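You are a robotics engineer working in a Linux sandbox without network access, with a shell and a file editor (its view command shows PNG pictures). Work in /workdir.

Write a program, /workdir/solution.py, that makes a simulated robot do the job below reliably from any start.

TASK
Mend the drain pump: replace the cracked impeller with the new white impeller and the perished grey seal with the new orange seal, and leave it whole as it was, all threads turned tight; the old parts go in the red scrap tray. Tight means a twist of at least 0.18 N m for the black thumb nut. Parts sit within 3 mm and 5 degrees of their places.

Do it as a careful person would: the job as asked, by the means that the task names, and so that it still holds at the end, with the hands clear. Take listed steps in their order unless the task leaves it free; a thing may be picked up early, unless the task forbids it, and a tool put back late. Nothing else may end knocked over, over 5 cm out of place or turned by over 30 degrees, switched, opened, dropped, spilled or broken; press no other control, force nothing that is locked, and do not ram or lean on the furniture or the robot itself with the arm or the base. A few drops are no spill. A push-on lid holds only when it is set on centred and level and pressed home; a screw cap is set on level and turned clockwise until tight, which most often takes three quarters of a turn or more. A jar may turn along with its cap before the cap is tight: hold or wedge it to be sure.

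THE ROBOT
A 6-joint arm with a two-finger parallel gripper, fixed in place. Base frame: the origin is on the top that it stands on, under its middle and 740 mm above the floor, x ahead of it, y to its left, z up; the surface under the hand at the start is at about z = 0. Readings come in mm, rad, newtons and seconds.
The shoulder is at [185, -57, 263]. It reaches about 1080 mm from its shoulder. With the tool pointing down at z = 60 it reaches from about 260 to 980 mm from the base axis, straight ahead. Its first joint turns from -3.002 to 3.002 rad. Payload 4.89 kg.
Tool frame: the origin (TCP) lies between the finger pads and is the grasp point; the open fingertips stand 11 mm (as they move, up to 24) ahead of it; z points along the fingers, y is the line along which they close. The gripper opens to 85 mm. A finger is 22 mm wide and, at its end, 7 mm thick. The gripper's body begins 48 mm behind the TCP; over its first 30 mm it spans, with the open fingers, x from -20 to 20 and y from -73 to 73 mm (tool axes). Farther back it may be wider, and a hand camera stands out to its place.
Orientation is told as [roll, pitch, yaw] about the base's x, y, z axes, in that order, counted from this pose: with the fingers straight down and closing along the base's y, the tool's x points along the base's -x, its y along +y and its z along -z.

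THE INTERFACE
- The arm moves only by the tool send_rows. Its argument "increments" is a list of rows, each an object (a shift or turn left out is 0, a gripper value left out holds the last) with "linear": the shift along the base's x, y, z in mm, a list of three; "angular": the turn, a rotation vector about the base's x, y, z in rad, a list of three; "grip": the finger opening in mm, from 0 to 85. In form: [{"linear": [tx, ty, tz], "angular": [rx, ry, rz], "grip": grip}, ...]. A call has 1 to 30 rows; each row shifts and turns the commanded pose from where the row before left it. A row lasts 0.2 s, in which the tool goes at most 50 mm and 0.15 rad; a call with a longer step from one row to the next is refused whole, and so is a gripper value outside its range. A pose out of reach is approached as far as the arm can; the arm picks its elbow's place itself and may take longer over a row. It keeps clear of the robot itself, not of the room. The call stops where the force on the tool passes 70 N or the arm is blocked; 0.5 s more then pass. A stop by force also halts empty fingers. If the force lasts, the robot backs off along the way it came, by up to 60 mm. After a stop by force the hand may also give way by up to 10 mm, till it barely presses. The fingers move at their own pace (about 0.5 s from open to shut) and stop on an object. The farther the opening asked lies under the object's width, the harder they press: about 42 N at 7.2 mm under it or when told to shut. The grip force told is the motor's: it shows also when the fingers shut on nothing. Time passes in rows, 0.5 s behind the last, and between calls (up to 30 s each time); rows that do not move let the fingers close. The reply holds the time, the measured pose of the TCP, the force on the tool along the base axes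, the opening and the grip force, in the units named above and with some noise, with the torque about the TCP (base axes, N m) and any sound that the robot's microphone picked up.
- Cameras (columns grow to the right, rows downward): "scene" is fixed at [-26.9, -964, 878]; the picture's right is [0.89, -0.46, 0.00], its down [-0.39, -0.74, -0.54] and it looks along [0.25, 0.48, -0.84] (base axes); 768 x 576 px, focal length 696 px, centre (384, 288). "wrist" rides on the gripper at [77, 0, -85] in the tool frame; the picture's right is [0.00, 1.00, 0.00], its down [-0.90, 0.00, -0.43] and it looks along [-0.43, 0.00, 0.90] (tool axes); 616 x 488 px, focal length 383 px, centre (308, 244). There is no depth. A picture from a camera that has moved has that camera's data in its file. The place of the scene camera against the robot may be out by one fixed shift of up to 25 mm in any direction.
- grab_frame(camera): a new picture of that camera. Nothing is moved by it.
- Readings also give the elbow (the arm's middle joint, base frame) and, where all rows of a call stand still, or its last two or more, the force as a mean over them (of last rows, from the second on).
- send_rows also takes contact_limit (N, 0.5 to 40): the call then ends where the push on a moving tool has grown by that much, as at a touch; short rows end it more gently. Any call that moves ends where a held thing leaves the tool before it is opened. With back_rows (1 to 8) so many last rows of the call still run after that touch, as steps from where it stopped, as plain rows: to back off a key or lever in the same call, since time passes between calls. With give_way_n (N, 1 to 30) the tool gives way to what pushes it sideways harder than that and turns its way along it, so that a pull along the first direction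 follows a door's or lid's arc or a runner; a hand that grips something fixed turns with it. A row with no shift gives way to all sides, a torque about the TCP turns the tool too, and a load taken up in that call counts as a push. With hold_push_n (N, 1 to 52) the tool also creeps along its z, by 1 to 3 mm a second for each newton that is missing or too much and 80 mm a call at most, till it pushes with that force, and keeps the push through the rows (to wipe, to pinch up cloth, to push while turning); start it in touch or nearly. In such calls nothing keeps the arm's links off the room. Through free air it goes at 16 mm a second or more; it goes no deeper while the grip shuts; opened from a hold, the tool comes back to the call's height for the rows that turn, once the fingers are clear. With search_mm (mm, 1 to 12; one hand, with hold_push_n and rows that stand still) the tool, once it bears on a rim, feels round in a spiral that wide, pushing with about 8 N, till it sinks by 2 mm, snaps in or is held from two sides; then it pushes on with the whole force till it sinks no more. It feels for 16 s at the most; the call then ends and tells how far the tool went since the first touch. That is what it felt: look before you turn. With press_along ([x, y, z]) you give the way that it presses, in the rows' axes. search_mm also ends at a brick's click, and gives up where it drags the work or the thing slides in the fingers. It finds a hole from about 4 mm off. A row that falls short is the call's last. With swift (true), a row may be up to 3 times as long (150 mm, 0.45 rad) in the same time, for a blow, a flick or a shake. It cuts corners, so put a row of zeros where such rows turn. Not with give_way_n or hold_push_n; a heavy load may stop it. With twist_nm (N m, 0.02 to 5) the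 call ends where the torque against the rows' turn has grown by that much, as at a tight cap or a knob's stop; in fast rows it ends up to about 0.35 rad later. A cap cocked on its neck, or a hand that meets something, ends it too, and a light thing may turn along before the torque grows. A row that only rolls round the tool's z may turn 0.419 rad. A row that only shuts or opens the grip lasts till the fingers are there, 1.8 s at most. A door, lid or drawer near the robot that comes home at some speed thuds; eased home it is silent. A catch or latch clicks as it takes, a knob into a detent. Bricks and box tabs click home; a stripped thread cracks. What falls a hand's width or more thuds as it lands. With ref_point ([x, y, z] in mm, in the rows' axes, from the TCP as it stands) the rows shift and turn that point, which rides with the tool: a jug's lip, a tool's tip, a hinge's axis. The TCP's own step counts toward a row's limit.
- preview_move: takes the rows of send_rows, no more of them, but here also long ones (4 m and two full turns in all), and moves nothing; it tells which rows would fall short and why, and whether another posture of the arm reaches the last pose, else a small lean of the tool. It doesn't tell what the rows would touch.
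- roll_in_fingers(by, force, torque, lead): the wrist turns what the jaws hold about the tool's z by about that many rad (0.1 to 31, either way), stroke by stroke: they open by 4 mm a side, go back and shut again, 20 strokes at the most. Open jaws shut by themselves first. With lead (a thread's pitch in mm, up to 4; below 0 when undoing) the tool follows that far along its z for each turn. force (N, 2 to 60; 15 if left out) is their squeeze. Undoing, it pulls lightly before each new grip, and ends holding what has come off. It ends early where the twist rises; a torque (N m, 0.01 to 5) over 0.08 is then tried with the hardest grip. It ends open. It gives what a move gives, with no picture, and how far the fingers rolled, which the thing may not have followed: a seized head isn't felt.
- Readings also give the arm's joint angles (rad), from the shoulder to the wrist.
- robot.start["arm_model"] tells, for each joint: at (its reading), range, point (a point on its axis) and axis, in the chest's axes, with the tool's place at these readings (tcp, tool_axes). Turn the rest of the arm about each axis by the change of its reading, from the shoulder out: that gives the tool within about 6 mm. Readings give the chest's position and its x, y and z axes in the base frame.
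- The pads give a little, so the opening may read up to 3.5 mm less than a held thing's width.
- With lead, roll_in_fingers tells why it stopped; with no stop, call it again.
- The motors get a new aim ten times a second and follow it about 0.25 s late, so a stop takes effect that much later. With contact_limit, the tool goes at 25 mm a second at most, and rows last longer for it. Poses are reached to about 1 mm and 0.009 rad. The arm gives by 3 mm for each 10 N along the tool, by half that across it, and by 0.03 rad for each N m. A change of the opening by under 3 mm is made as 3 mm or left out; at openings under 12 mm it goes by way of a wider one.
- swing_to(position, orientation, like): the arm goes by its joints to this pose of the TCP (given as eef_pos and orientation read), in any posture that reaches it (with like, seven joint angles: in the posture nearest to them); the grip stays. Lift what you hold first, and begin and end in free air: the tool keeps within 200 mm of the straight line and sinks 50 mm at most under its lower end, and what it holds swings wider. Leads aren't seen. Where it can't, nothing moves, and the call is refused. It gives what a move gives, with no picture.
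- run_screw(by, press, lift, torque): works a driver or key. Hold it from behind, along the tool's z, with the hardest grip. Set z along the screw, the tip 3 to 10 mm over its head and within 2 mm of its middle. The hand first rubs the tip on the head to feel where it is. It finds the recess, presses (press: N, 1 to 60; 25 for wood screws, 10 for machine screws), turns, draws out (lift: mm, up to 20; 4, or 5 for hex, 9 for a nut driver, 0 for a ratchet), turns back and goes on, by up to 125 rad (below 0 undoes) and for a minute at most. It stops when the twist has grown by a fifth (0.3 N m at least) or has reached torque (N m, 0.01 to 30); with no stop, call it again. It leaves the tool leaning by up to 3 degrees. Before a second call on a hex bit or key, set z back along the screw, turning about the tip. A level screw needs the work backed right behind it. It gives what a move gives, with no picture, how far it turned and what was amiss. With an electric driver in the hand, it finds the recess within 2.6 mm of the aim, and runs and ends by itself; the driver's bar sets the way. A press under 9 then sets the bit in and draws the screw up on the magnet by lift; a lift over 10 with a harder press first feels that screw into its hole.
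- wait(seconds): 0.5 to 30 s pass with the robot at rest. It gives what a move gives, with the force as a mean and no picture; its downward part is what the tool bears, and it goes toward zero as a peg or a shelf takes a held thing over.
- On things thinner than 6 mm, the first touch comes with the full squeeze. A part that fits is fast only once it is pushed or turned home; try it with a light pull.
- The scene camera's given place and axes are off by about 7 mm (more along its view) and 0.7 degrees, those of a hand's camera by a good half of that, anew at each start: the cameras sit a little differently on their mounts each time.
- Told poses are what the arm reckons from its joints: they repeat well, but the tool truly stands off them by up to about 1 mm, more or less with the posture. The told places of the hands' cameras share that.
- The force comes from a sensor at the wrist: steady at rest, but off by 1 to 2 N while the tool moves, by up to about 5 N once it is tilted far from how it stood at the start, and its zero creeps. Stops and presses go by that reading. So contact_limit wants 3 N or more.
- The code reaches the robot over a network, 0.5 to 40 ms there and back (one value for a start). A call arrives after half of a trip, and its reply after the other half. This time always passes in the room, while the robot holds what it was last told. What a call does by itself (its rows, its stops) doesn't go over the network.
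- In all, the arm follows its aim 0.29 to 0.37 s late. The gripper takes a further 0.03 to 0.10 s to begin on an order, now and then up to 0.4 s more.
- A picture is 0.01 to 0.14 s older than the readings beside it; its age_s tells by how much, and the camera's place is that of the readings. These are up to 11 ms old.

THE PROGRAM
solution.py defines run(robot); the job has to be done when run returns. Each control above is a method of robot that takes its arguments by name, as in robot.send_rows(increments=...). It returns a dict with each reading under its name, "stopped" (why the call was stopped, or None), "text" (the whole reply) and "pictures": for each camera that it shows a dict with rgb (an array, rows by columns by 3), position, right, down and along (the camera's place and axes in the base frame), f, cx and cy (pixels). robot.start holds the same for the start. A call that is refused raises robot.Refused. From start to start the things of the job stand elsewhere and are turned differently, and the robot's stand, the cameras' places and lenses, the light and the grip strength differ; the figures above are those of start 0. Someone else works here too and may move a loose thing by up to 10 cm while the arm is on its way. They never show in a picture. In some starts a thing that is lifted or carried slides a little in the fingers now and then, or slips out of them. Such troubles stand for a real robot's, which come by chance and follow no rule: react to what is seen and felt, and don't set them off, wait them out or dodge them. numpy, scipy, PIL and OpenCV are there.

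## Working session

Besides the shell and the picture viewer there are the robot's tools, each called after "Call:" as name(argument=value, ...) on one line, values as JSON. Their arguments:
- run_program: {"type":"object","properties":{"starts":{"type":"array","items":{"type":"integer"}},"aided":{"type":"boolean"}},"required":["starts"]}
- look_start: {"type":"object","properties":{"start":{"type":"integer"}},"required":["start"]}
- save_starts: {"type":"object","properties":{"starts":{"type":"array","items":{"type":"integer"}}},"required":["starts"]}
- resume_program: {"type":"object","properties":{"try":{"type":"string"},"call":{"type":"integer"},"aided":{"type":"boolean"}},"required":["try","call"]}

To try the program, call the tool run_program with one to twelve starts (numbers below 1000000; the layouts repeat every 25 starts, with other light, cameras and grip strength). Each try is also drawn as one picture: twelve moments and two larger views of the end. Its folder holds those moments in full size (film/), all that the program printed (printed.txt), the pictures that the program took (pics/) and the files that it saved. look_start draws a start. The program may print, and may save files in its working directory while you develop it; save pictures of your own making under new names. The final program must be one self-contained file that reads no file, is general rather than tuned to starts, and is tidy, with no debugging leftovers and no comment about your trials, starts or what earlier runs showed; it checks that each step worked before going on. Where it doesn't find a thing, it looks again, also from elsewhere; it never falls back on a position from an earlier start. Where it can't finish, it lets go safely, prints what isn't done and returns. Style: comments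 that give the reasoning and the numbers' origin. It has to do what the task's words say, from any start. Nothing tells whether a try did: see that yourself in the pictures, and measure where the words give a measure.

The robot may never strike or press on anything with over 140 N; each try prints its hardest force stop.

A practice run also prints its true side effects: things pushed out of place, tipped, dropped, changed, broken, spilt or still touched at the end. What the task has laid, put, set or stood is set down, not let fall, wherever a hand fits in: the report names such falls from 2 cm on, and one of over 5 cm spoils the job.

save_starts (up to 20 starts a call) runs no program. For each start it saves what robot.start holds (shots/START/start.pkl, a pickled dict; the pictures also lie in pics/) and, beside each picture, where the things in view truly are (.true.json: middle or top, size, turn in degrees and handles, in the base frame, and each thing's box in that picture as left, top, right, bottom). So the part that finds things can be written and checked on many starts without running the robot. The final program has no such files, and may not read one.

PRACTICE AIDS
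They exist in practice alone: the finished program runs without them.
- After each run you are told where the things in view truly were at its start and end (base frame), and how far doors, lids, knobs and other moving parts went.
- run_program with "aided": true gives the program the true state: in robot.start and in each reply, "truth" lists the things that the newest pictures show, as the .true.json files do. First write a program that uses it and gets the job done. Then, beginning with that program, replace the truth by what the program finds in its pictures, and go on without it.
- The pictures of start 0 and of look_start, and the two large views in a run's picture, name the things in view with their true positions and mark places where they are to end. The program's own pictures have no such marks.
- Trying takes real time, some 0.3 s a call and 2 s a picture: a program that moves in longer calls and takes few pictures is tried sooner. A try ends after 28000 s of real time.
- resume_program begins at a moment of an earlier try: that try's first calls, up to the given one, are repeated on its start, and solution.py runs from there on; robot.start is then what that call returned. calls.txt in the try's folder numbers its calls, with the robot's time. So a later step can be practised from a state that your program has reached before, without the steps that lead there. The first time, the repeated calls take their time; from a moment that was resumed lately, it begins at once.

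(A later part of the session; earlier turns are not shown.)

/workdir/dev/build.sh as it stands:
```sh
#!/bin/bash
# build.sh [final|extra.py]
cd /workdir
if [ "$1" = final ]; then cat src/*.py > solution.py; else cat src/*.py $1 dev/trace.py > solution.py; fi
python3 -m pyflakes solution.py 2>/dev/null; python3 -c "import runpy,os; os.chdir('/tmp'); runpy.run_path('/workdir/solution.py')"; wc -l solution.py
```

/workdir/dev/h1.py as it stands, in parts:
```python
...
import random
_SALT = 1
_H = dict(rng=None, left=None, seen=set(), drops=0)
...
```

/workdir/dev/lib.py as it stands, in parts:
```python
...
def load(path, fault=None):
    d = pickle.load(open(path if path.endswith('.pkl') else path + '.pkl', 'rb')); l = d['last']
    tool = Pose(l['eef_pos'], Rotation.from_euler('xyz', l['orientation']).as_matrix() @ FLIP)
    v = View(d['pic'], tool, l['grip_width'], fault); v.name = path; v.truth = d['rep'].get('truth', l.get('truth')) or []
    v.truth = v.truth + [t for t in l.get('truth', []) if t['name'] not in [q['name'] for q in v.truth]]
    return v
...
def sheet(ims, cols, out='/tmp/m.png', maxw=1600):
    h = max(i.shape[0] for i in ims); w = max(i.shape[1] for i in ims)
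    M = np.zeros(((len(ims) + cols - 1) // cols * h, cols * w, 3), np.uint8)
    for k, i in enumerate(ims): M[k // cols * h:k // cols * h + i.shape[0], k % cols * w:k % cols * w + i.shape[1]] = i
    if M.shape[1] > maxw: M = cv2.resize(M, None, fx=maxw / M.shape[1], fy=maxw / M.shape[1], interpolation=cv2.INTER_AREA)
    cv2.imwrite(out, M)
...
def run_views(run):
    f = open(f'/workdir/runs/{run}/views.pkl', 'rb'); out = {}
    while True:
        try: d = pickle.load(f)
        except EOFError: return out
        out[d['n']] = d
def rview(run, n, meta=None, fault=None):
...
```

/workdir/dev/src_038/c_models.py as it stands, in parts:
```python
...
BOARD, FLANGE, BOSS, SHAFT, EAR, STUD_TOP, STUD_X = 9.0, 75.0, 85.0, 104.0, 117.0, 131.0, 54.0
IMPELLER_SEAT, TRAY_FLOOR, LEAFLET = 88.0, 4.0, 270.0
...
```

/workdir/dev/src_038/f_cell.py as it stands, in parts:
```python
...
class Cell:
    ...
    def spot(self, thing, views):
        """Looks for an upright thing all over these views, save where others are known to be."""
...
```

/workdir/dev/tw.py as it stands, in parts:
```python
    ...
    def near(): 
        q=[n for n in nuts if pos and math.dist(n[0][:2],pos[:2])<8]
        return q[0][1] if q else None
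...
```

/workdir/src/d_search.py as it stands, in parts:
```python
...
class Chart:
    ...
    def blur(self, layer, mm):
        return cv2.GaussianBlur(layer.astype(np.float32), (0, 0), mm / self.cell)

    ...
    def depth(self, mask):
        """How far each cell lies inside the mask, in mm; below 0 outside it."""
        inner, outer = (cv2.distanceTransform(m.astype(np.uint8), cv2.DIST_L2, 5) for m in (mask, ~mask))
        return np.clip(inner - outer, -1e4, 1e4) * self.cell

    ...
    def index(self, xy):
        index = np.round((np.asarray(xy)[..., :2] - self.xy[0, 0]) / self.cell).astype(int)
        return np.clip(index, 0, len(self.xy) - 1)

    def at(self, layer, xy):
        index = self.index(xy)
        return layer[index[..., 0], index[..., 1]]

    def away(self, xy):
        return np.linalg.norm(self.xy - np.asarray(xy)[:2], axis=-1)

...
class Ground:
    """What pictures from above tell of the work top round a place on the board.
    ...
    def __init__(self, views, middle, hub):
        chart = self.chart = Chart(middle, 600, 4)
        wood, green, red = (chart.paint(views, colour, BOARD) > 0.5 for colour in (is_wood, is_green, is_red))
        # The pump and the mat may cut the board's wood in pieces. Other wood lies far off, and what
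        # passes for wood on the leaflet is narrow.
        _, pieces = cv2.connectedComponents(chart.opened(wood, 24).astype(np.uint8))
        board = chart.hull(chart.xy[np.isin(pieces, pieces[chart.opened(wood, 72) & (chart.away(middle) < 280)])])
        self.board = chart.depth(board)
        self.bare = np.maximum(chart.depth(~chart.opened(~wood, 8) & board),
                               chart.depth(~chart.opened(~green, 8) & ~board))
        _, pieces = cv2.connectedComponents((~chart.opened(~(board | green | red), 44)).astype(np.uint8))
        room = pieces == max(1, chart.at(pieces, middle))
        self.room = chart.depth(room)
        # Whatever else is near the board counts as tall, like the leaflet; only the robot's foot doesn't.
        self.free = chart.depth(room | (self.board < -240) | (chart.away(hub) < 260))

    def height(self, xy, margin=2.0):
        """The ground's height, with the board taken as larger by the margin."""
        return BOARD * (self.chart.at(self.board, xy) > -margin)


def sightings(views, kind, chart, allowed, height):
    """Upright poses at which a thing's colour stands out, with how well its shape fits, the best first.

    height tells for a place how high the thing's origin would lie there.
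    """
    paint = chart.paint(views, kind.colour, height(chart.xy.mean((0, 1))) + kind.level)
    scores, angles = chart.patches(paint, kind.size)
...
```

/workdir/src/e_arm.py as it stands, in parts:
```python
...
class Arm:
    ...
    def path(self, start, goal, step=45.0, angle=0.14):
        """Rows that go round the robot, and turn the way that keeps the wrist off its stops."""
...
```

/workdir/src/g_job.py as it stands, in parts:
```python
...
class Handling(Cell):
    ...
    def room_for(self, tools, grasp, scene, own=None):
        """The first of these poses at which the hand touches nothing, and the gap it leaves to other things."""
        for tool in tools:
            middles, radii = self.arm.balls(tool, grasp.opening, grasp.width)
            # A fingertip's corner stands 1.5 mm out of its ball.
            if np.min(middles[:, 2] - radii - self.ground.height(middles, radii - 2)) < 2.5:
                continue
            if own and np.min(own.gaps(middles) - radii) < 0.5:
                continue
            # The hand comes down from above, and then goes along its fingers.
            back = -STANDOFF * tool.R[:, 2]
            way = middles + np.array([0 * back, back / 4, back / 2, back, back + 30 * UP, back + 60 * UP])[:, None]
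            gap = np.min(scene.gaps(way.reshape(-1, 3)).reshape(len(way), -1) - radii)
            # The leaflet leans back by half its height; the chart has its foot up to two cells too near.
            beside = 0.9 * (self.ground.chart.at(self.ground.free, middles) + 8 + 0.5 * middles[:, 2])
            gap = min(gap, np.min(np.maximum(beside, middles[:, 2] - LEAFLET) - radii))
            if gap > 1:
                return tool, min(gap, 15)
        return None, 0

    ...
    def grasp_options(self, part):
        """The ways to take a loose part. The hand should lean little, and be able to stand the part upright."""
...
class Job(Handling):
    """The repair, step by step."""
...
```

View /workdir/runs/040_start24/film.png

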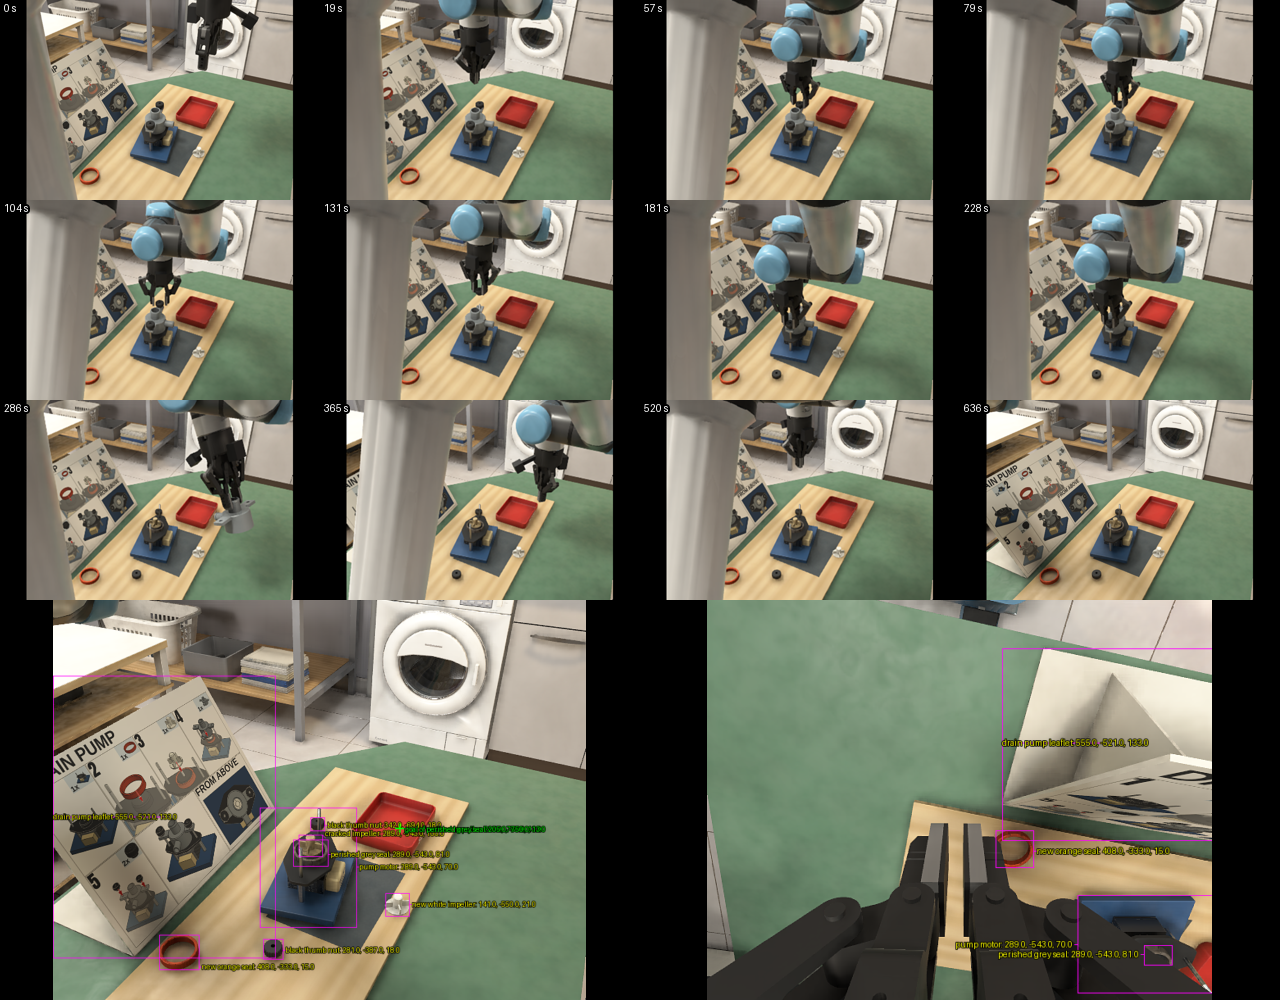

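```bash
cd /workdir && sed -n 410,417p runs/040_start8/log.txt | cut -c1-200; sed -n 520,570p runs/040_start8/log.txt | cut -c1-200
```

```text
 163  271.6 w 702      TRUTH grey pump chamber [([286.0, -574.0, 275.0], 131.0, 29)]
 164  275.0 w 710  . 8r [261.7, -595.4, 235.2] [-0.003, 0.501, -2.424] F[-1.5, -1.3, -0.1] Tz-0.04 g30.9/44 j0.76  {'contact_limit': 10} 
 164  275.0 w 710      TRUTH grey pump chamber [([287.0, -574.0, 204.0], 131.0, 29)]
 165  276.9 w 714  . 4r [261.6, -595.4, 235.2] [0.003, 0.501, -2.421] F[-1.55, -1.52, -0.31] Tz-0.02 g85.2/0 j0.76   
 165  276.9 w 714      TRUTH grey pump chamber [([366.0, -546.0, 31.0], 77.0, 143)]
 165  276.9 w 714      TRUTH drain pump leaflet [([501.0, -458.0, 133.0], -91.0, 0)]
 166  278.1 w 716  . 1r [261.7, -595.3, 235.1] [0.003, 0.501, -2.421] F[-1.53, -1.59, -0.32] Tz-0.03 g0.0/36 j0.76   
 166  278.1 w 716  HARNESS drop
 205  379.8 w 955          TRUTH grey pump chamber [([311.0, -730.0, 54.0], 87.0, 85)]
 205  379.8 w 955     < feel True
 205  379.8 w 955     > let_go loose <275.2 -723.1 63.5 y0.127 l1.501>
 205  379.8 w 955      > ease 
 206  380.9 w 960       . 2r [283.0, -723.0, 70.3] [-0.028, 1.03, 3.124] F[-1.89, -2.85, 1.09] Tz0.24 g64.8/42 j1.25   
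 206  380.9 w 960      > record chamber loose <275.2 -723.1 63.5 y0.127 l1.501>
 207  382.1 w 964      . 1r [283.0, -723.0, 70.3] [-0.028, 1.03, 3.124] F[-1.83, -2.59, 0.89] Tz0.24 g80.1/0 j1.25   
 207  382.1 w 964          TRUTH grey pump chamber [([311.0, -724.0, 51.0], 90.0, 86)]
 208  384.1 w 970      . 4r [252.8, -724.0, 88.2] [-0.028, 1.03, 3.124] F[-1.9, -2.2, 0.1] Tz0.19 g80.1/0 j1.18  {'contact_limit': 10} 
 208  384.1 w 970          TRUTH grey pump chamber [([300.0, -726.0, 49.0], 72.0, 56)]
 208  384.1 w 970     > locate chamber
 209  386.2 w 972      . 7r [252.7, -723.1, 354.5] [-0.028, 1.028, 3.122] F[-1.6, -2.5, -0.3] Tz0.21 g80.1/0 j1.18   
 210  389.6 w 977      . 14r [274.0, -723.4, 354.5] [-0.005, 0.002, 2.476] F[-0.5, -0.3, -0.1] Tz0.00 g0.0/36 j2.34   
 211  391.0 w 980      . 4r [273.7, -722.3, 254.4] [0.0, -0.002, 2.466] F[-0.5, -0.5, 0.5] Tz0.01 g0.0/36 j2.35   
 212  391.0 w 980      . picture wrist
 213  394.3 w 985      . 13r [273.7, -722.4, 215.7] [-0.002, -0.002, -2.258] F[0.0, -0.3, 0.0] Tz-0.01 g0.0/36 j0.80   
 214  394.3 w 986      . picture wrist
 215  397.5 w 991      . 13r [274.1, -722.5, 214.7] [0.0, -0.002, -0.66] F[-0.9, -0.4, -0.3] Tz0.00 g0.0/36 j-0.80   
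 216  397.5 w 992      . picture wrist
 217  400.8 w 997      . 13r [273.9, -722.9, 254.8] [-0.002, 0.0, 0.883] F[-0.7, 0.4, -0.6] Tz0.01 g0.0/36 j-2.35   
 218  400.8 w 998      . picture wrist
 218  400.8 w1014      = hunt <264.2 -725.2 36.3 y0.708 l0.974> 1.09 cpu 10
 218  400.8 w1014      > found chamber <264.2 -725.2 36.3 y0.708 l0.974> <275.2 -723.1 63.5 y0.127 l1.501>
 218  400.8 w1014       > record chamber loose <264.2 -725.2 36.3 y0.708 l0.974>
 218  400.8 w1014   > pick_up chamber
 218  400.8 w1014    > best generator
 219  400.8 w1033     . preview ok
 219  400.8 w1033    < best (<325.2 -708.5 81.1 y-0.319 l0.878>v, Grasp)
 219  400.8 w1033    > line_up chamber 45
 220  413.4 w1035     . 3r [274.1, -722.7, 331.6] [-0.002, 0.0, 0.883] F[-0.5, -0.4, -0.5] Tz0.00 g0.0/36 j-2.34   
 221  417.4 w1039     . 17r [349.6, -698.4, 332.3] [-0.766, 0.482, -0.74] F[1.2, 0.4, 0.1] Tz0.08 g45.3/0 j-0.52   
 222  426.9 w1051     . 23r [349.9, -698.1, 119.5] [-0.766, 0.484, -0.738] F[1.1, 0.1, 0.1] Tz0.06 g45.3/0 j-0.52 in row 23: the arm was blocked; the commanded pose i {'contact_limit': 10} {'the wrist
 222  426.9 w1051         TRUTH drain pump leaflet [([516.0, -462.0, 133.0], -88.0, 0)]
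 223  426.9 w1052     . picture wrist
 223  426.9 w1052     > follow chamber View
 223  426.9 w1052      = fit (View) Shape <264.2 -725.2 36.3 y0.708 l0.974> -> (<264.1 -725.3 36.3 y0.707 l0.974>, 0.91)
 223  426.9 w1052     < follow True
 224  428.2 w1054     . 2r [349.7, -698.7, 103.5] [-0.766, 0.484, -0.738] F[1.0, -0.1, 0.8] Tz0.06 g45.3/0 j-0.52  {'contact_limit': 10} {'the wrist leant on something, up to 8 N': '', 'hardest press 
 224  428.2 w1054         TRUTH drain pump leaflet [([521.0, -462.0, 134.0], -88.0, 1)]
 225  428.2 w1055     . picture wrist
 225  428.2 w1055     > follow chamber View
 225  428.2 w1055      = fit (View) Shape <264.1 -725.3 36.3 y0.707 l0.974> -> (<264.4 -725.3 36.3 y0.709 l0.974>, 0.93)
 225  428.2 w1055     < follow True
 225  428.2 w1055    < line_up View
 225  428.2 w1055    > close_on chamber Grasp <325.3 -708.5 81.1 y-0.318 l0.878>v <264.4 -725.3 36.3 y0.709 l0.974>
 225  428.2 w1055     > lower <325.3 -708.5 81.1 y-0.318 l0.878>v
 226  430.3 w1058      . 7r [330.8, -706.2, 86.3] [-0.766, 0.475, -0.738] F[1.6, 0.1, 0.3] Tz0.04 g45.3/0 j-0.56  {'contact_limit': 5.0} {'hardest press of base, trunk or arm so far': '43 N', 'stops s
 226  430.3 w1058          TRUTH drain pump leaflet [([520.0, -462.0, 133.0], -87.0, 0)]
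 227  431.4 w1059      . 2r [327.5, -707.7, 83.0] [-0.766, 0.481, -0.738] F[1.4, 0.0, 0.3] Tz0.05 g45.3/0 j-0.57  {'contact_limit': 5.0} {'hardest press of base, trunk or arm so far': '43 N', 'stops s
 228  432.4 w1061      . 2r [325.6, -708.0, 81.4] [-0.766, 0.481, -0.738] F[1.3, 0.4, 1.1] Tz0.12 g45.3/0 j-0.58  {'contact_limit': 5.0} {'hardest press of base, trunk or arm so far': '43 N', 'stops s
 228  432.4 w1061     < lower False
```

```bash
cd /workdir && awk '$1>=160 && $1<=494' runs/040_start18/log.txt | grep -v "= fit\| \. [0-9]*r \|picture\|TRUTH [^g]" | cut -c1-190 | awk '{ if ($0 ~ /preview/) {n++; last=$0} else { if (n) print "   ", n, "previews, last:", substr(last, 25); n=0; print } }' | grep -v "lower\|feel\|ease\|check_load\|follow\|record" | head -90
```

```text
 160  284.1 w 750  HARNESS drop
 160  284.1 w 750 > locate chamber
 170  301.9 w 827  = hunt None 0.00 cpu 19
 178  333.5 w 911  = hunt None 0.00 cpu 18
 198  377.9 w 992  = hunt None 0.00 cpu 8
 206  398.3 w1110  = hunt None 0.00 cpu 39
 214  440.3 w1210  = hunt None 0.00 cpu 28
 234  489.1 w1339  = hunt <77.7 -207.0 33.4 y-1.637 l1.571> 0.71 cpu 21
 245  526.8 w1429  = hunt <77.7 -206.7 33.2 y-1.630 l1.573> 0.46 cpu 21
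 245  526.8 w1429  > found chamber <77.7 -206.7 33.2 y-1.630 l1.573> <85.7 -478.5 175.6 y3.077 l0.703>
 245  526.8 w1429 > put_on chamber
 245  526.8 w1429  > fetch chamber
 245  526.8 w1429   > pick_up chamber
 245  526.8 w1429    > best generator
    95 previews, last: preview row 6, 7, 8, 9, 10, 11, 12, 13, 14, 15, 16, 17, 18, 19, 20, 21, 22, 23, 24 (row 6: the arm can't take that pose from this posture; short by 18.0 mm an
 340  526.8 w1520   ! pick_up Lost("the hand can't get at the chamber")
 340  526.8 w1520  ! fetch Lost("the hand can't get at the chamber")
 340  526.8 w1520 ! put_on Lost("the hand can't get at the chamber")
 340  526.8 w1520 > recover Lost
 340  526.8 w1520  > withdraw 
 341  553.0 w1522  > locate chamber
 361  576.9 w1588   = hunt <77.5 -206.9 33.4 y-1.636 l1.571> 0.67 cpu 12
 361  576.9 w1588   > found chamber <77.5 -206.9 33.4 y-1.636 l1.571> <77.7 -206.7 33.2 y-1.630 l1.573>
 361  576.9 w1588 > put_on chamber
 361  576.9 w1588  > fetch chamber
 361  576.9 w1588   > pick_up chamber
 361  576.9 w1588    > best generator
    10 previews, last: preview ok
 371  576.9 w1618    < best (<74.2 -281.8 42.1 y-1.636 l0.982>v, Grasp)
 371  576.9 w1618    > line_up chamber 45
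 375  608.9 w1643    < line_up View
 375  608.9 w1643    > close_on chamber Grasp <73.9 -281.7 42.1 y-1.640 l0.982>v <77.4 -206.9 33.4 y-1.640 l1.571>
 380  615.6 w1652     > lift chamber Grasp <77.4 -206.9 33.4 y-1.640 l1.571>
 382  619.4 w1661           TRUTH grey pump chamber [([71.0, -243.0, 60.0], -175.0, 71)]
 382  619.4 w1661   > park 
 382  619.4 w1661    > free_places 
 382  619.4 w1661    < free_places ([81.3, -528.67, 0.0], [85.3, -568.67, 0.0], [89.3, -612.67, 0.0], [513.3, -84.67, 0.0], [93.3, -664.67, 0.0], [93.3, -704.67, 0.0])
    1 previews, last: review ok
 383  619.4 w1662    > best ((9.20, <75.9 -537.3 75.4 y1.060 l0.605>v), (9.20, <81.0 -538.8 75.4 y1.584 l0.605>v), (9.20, <86.1 -537.6 75.4 y2.107 l0.605>v), (9.20, <90.0 -534.0 75.4 y2.631 
    1 previews, last: preview ok
 384  619.4 w1662    < best (<86.7 -520.0 75.4 y-2.082 l0.605>v)
 385  621.8 w1667        TRUTH grey pump chamber [([67.0, -256.0, 344.0], -169.0, 11)]
 386  625.7 w1677        TRUTH grey pump chamber [([66.0, -549.0, 349.0], 151.0, 88)]
 387  627.0 w1680        TRUTH grey pump chamber [([66.0, -548.0, 297.0], 151.0, 88)]
 388  636.5 w1699        TRUTH grey pump chamber [([66.0, -548.0, 76.0], 151.0, 88)]
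 389  636.5 w1702    > set_down <81.3 -528.7 0.0 y-3.142 l0.000> loose
 390  639.3 w1709          TRUTH grey pump chamber [([66.0, -548.0, 62.0], 151.0, 88)]
 391  640.4 w1712          TRUTH grey pump chamber [([66.0, -548.0, 56.0], 151.0, 88)]
 392  641.5 w1714          TRUTH grey pump chamber [([67.0, -549.0, 53.0], 151.0, 88)]
 393  643.2 w1718          TRUTH grey pump chamber [([67.0, -549.0, 48.0], 151.0, 88)]
 393  643.2 w1718     > let_go loose <81.3 -528.7 0.0 y-3.142 l0.000>
 395  645.4 w1723          TRUTH grey pump chamber [([74.0, -547.0, 46.0], 150.0, 94)]
 396  647.5 w1727          TRUTH grey pump chamber [([86.0, -517.0, 28.0], 137.0, 137)]
 397  647.5 w1728         TRUTH grey pump chamber [([87.0, -519.0, 28.0], 137.0, 137)]
 397  647.5 w1728     > locate chamber
 398  649.6 w1731          TRUTH grey pump chamber [([88.0, -519.0, 28.0], 136.0, 136)]
 407  665.4 w1769      = hunt <89.0 -536.1 61.2 y-1.047 l0.766>v 0.98 cpu 9
 407  665.4 w1769      > found chamber <89.0 -536.1 61.2 y-1.047 l0.766>v <81.3 -528.7 0.0 y-3.142 l0.000>
 407  665.4 w1769   > pick_up chamber
 407  665.4 w1769    > best generator
    1 previews, last: preview ok
 408  665.4 w1785    < best (<115.3 -487.3 35.2 y-2.328 l0.741>v, Grasp)
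 408  665.4 w1785    > line_up chamber 45
 412  693.5 w1810    < line_up View
 412  693.5 w1810    > close_on chamber Grasp <115.9 -487.0 35.2 y-2.330 l0.741>v <89.5 -535.7 61.2 y-1.049 l0.766>v
 416  699.3 w1819         TRUTH grey pump chamber [([84.0, -517.0, 28.0], 140.0, 137)]
 417  700.4 w1820     > lift chamber Grasp <89.5 -535.7 61.2 y-1.049 l0.766>v
 419  704.0 w1829           TRUTH grey pump chamber [([84.0, -517.0, 53.0], 140.0, 137)]
 419  704.0 w1829   > park 
 419  704.0 w1829    > free_places 
 419  704.0 w1829    < free_places ([85.3, -572.67, 0.0], [89.3, -612.67, 0.0], [513.3, -84.67, 0.0], [93.3, -664.67, 0.0], [93.3, -704.67, 0.0], [45.3, -548.67, 0.0])
    1 previews, last: review ok
 420  704.0 w1830    > best ((89.70, <86.7 -569.3 85.2 y1.072 l1.050>v), (89.70, <84.9 -569.0 85.2 y1.596 l1.050>v), (89.70, <83.1 -569.8 85.2 y2.120 l1.050>v), (89.70, <81.9 -571.2 85.2 y2.
    3 previews, last: preview ok
 423  704.0 w1831    < best (<83.9 -576.0 85.2 y-2.069 l1.050>v)
 424  706.8 w1837        TRUTH grey pump chamber [([85.0, -517.0, 387.0], 140.0, 137)]
 425  710.6 w1845        TRUTH grey pump chamber [([89.0, -565.0, 352.0], 150.0, 45)]
 426  722.6 w1873        TRUTH grey pump chamber [([89.0, -564.0, 68.0], 150.0, 44)]
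 427  722.6 w1875    > set_down <73.7 -594.5 27.4 y-2.963 l0.783> loose
 428  725.9 w1883          TRUTH grey pump chamber [([97.0, -573.0, 57.0], 114.0, 45)]
 429  727.0 w1885          TRUTH grey pump chamber [([97.0, -572.0, 52.0], 115.0, 45)]
 430  728.1 w1888          TRUTH grey pump chamber [([97.0, -571.0, 49.0], 115.0, 45)]
 431  730.2 w1892          TRUTH grey pump chamber [([97.0, -571.0, 42.0], 115.0, 45)]
 431  730.2 w1892     > let_go loose <73.7 -594.5 27.4 y-2.963 l0.783>
 433  732.4 w1897          TRUTH grey pump chamber [([101.0, -576.0, 41.0], 116.0, 41)]
 434  734.5 w1901          TRUTH grey pump chamber [([80.0, -605.0, 35.0], 102.0, 0)]
 434  734.5 w1901     > locate chamber
 445  755.7 w1948      = hunt <66.6 -607.5 -0.0 y1.788 l0.002> 1.31 cpu 9
 445  755.7 w1948      > found chamber <66.6 -607.5 -0.0 y1.788 l0.002> <73.7 -594.5 27.4 y-2.963 l0.783>
 445  755.7 w1948   > pick_up chamber
```

```bash
cd /workdir && python3 - <<'EOF'
p='/workdir/src/d_search.py'; s=open(p).read()
s=s.replace('''        self.free = chart.depth(room | (self.board < -240) | (chart.away(hub) < 260))
''','''        self.free = chart.depth(room | (self.board < -240) | (chart.away(hub) < 260))
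        self.inward = np.dstack(np.gradient(chart.blur(self.board, 20), chart.cell))
''')
s=s.replace('''        return BOARD * (self.chart.at(self.board, xy) > -margin)
''','''        return BOARD * (self.chart.at(self.board, xy) > -margin)

    def gaps(self, points):
        """How far the points are beside, over or in front of the leaflet."""
        # It leans away from the board by half its height; the chart has its foot up to two cells too near.
        feet = points[:, :2] + 0.5 * points[:, 2:] * self.chart.at(self.inward, points)
        in_front = 0.9 * (self.chart.at(self.free, feet) + 8)
        return np.max([self.chart.at(self.free, points), points[:, 2] - LEAFLET, in_front], 0)
''')
open(p,'w').write(s)
p='/workdir/src/g_job.py'; s=open(p).read()
old=s[s.index("            # The leaflet leans back by half"):s.index("            if gap > 1:")]
s=s.replace(old,"            gap = min(gap, np.min(self.ground.gaps(middles) - radii))\n")
open(p,'w').write(s)
EOF
python3 - <<'EOF'
import json
for t in json.load(open('/workdir/shots/8/pics/000_scene.true.json')):
    if isinstance(t, dict) and ('leaflet' in t['name'] or 'board' in t['name']): print(t)
EOF
cat > /tmp/a.py <<'EOF'
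exec(open('/workdir/dev/lib.py').read())
cv2.setNumThreads(1)
def old_gaps(self, m): return np.maximum(0.9 * (self.chart.at(self.free, m) + 8 + 0.5 * m[:, 2]), m[:, 2] - LEAFLET)
new_gaps = Ground.gaps
ims = []; done = set()
for run in sorted(glob.glob('/workdir/runs/040_*') + glob.glob('/workdir/runs/03[67]_*') + glob.glob('/workdir/runs/02[67]_*'), reverse=True):
    run = os.path.basename(run); lay = int(run.split('start')[1]) % 25
    if lay in done or not os.path.exists(f'/workdir/runs/{run}/views.pkl'): continue
    done.add(lay)
    class R: start = pickle.load(open(f'/workdir/shots/{lay}/start.pkl', 'rb'))
    job = Job(R); meta = run_views(run); ns = [n for n in sorted(meta) if meta[n]['camera'] == 'wrist']
    k = next(i for i, n in enumerate(ns) if meta[n]['opening'] < 5)
    high = [rview(run, n, meta) for n in ns[k - 4:k]]
    xy = np.array(meta[ns[k]]['tool'][0][:2])
    g = Ground(high, xy, job.arm.hub); job.ground = g
    job.spot(job.pump, high)
    for t in (job.tray, job.new_seal, job.new_impeller): job.spot(t, high)
    out = []
    for part in (job.new_seal, job.new_impeller):
        if not part.pose: continue
        for f in (old_gaps, new_gaps):
            Ground.gaps = f
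            o = sorted(job.grasp_options(part), key=lambda o: o[0]); out.append('%d/%d c%.0f' % (sum(q[1].lean < 0.05 for q in o), len(o), o[0][0]))
    print(run, out, flush=True)
    if lay in (8, 12, 16):
        for f in (old_gaps, new_gaps):
            im = np.dstack([(f(g, np.c_[g.chart.xy.reshape(-1, 2), np.full(g.room.size, z)]).reshape(g.room.shape) > r) for z, r in ((0, 0), (150, 55), (270, 55))]).astype(np.uint8) * 200
            im[np.abs(g.board) < 5] = 255; ims.append(cv2.resize(im, None, fx=1.5, fy=1.5))
sheet(ims, 2)
EOF
python3 /tmp/a.py
```

```text
040_start8 ['11/107 c-15', '11/107 c-15', '4/50 c-15', '4/50 c-15']
040_start5 ['11/119 c-15', '11/119 c-15', '3/40 c-15', '3/40 c-15']
040_start3 ['12/122 c-15', '12/121 c-15', '4/44 c-15', '4/44 c-15']
040_start24 ['12/119 c-15', '12/118 c-15', '4/38 c-15', '4/38 c-15']
040_start22 ['12/134 c-15', '12/134 c-15', '4/45 c-15', '4/45 c-15']
040_start20 ['12/135 c-15', '12/134 c-15', '4/45 c-15', '4/45 c-15']
040_start18 ['12/121 c-15', '12/114 c-15', '4/45 c-15', '4/45 c-15']
040_start16 ['12/120 c-15', '12/121 c-15', '4/43 c-15', '4/43 c-15']
040_start14 ['11/97 c-15', '11/96 c-15', '4/52 c-15', '4/52 c-15']
040_start12 ['11/93 c-15', '12/81 c-15', '2/27 c-15', '2/27 c-15']
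040_start10 ['10/86 c-15', '10/86 c-15', '4/46 c-15', '4/44 c-15']
040_start1 ['12/118 c-15', '12/120 c-15', '4/49 c-15', '4/49 c-15']
037_start73 ['12/125 c-15', '12/121 c-15', '4/52 c-15', '4/52 c-15']
037_start71 ['12/135 c-15', '12/134 c-15', '4/42 c-15', '4/42 c-15']
037_start52 ['12/123 c-15', '12/123 c-15', '4/51 c-15', '4/51 c-15']
037_start50 ['12/132 c-15', '12/130 c-15', '4/48 c-15', '4/48 c-15']
036_start69 ['12/119 c-15', '12/117 c-15', '4/46 c-15', '4/46 c-15']
036_start67 ['12/127 c-15', '12/121 c-15', '4/49 c-15', '4/49 c-15']
036_start65 ['12/117 c-15', '12/117 c-15', '4/53 c-15', '4/53 c-15']
036_start63 ['12/114 c-15', '12/114 c-15', '4/42 c-15', '4/42 c-15']
036_start61 ['10/114 c-15', '10/114 c-15', '4/45 c-15', '4/45 c-15']
036_start59 ['10/101 c-15', '10/101 c-15', '4/51 c-15', '4/51 c-15']
027_start57 ['11/112 c-15', '11/111 c-15', '4/45 c-15', '4/45 c-15']
027_start56 ['11/121 c-15', '11/120 c-15', '4/44 c-15', '4/44 c-15']
027_start54 ['12/133 c-15', '12/131 c-15', '4/42 c-15', '4/42 c-15']
```

View /tmp/m.png

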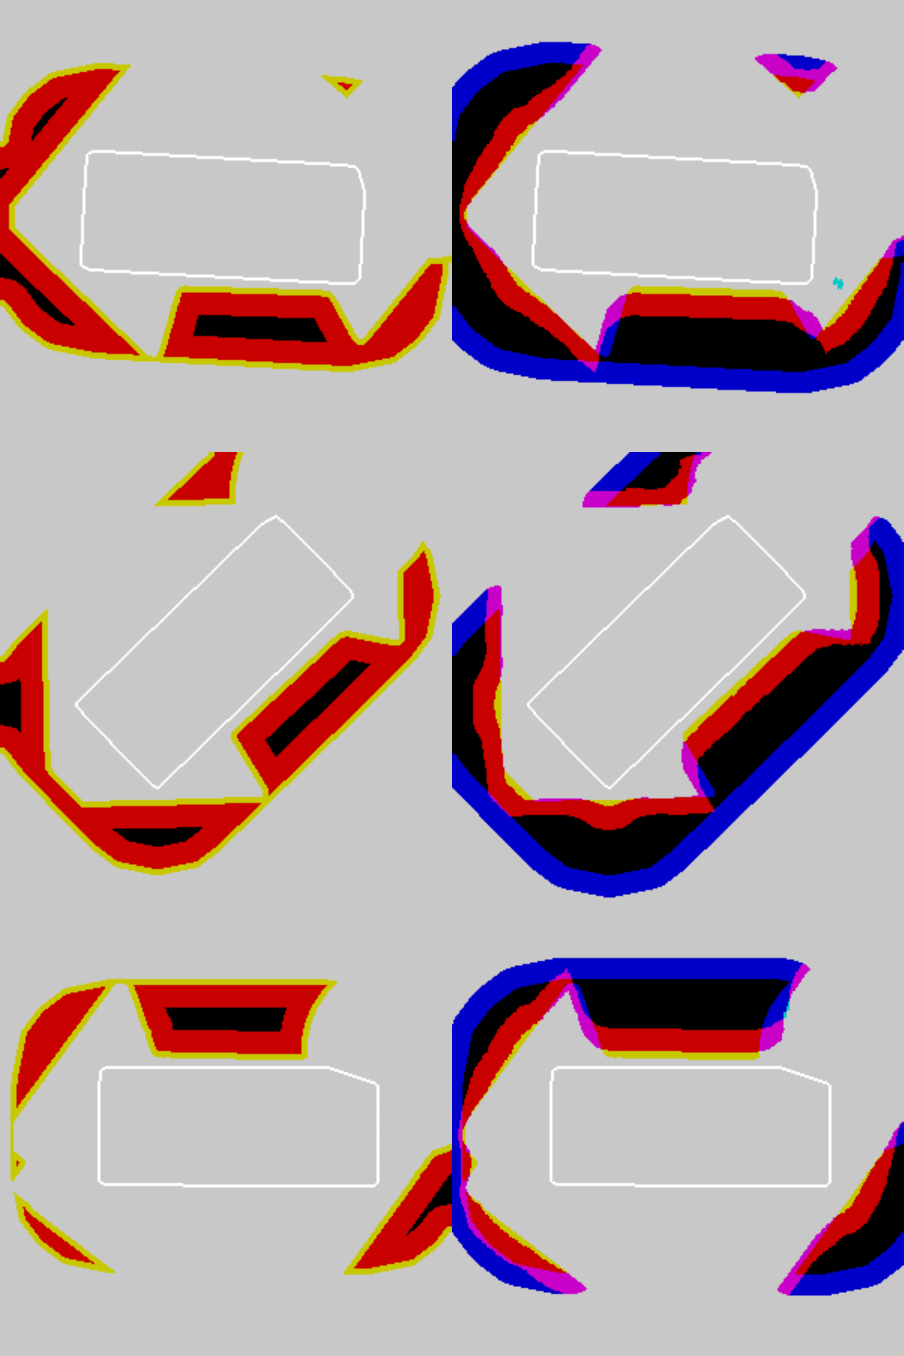

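```bash
cd /workdir && sed -i 's/^_SALT = 1/_SALT = 2/' dev/h1.py && dev/build.sh dev/h1.py
```

```text
1944 solution.py
```

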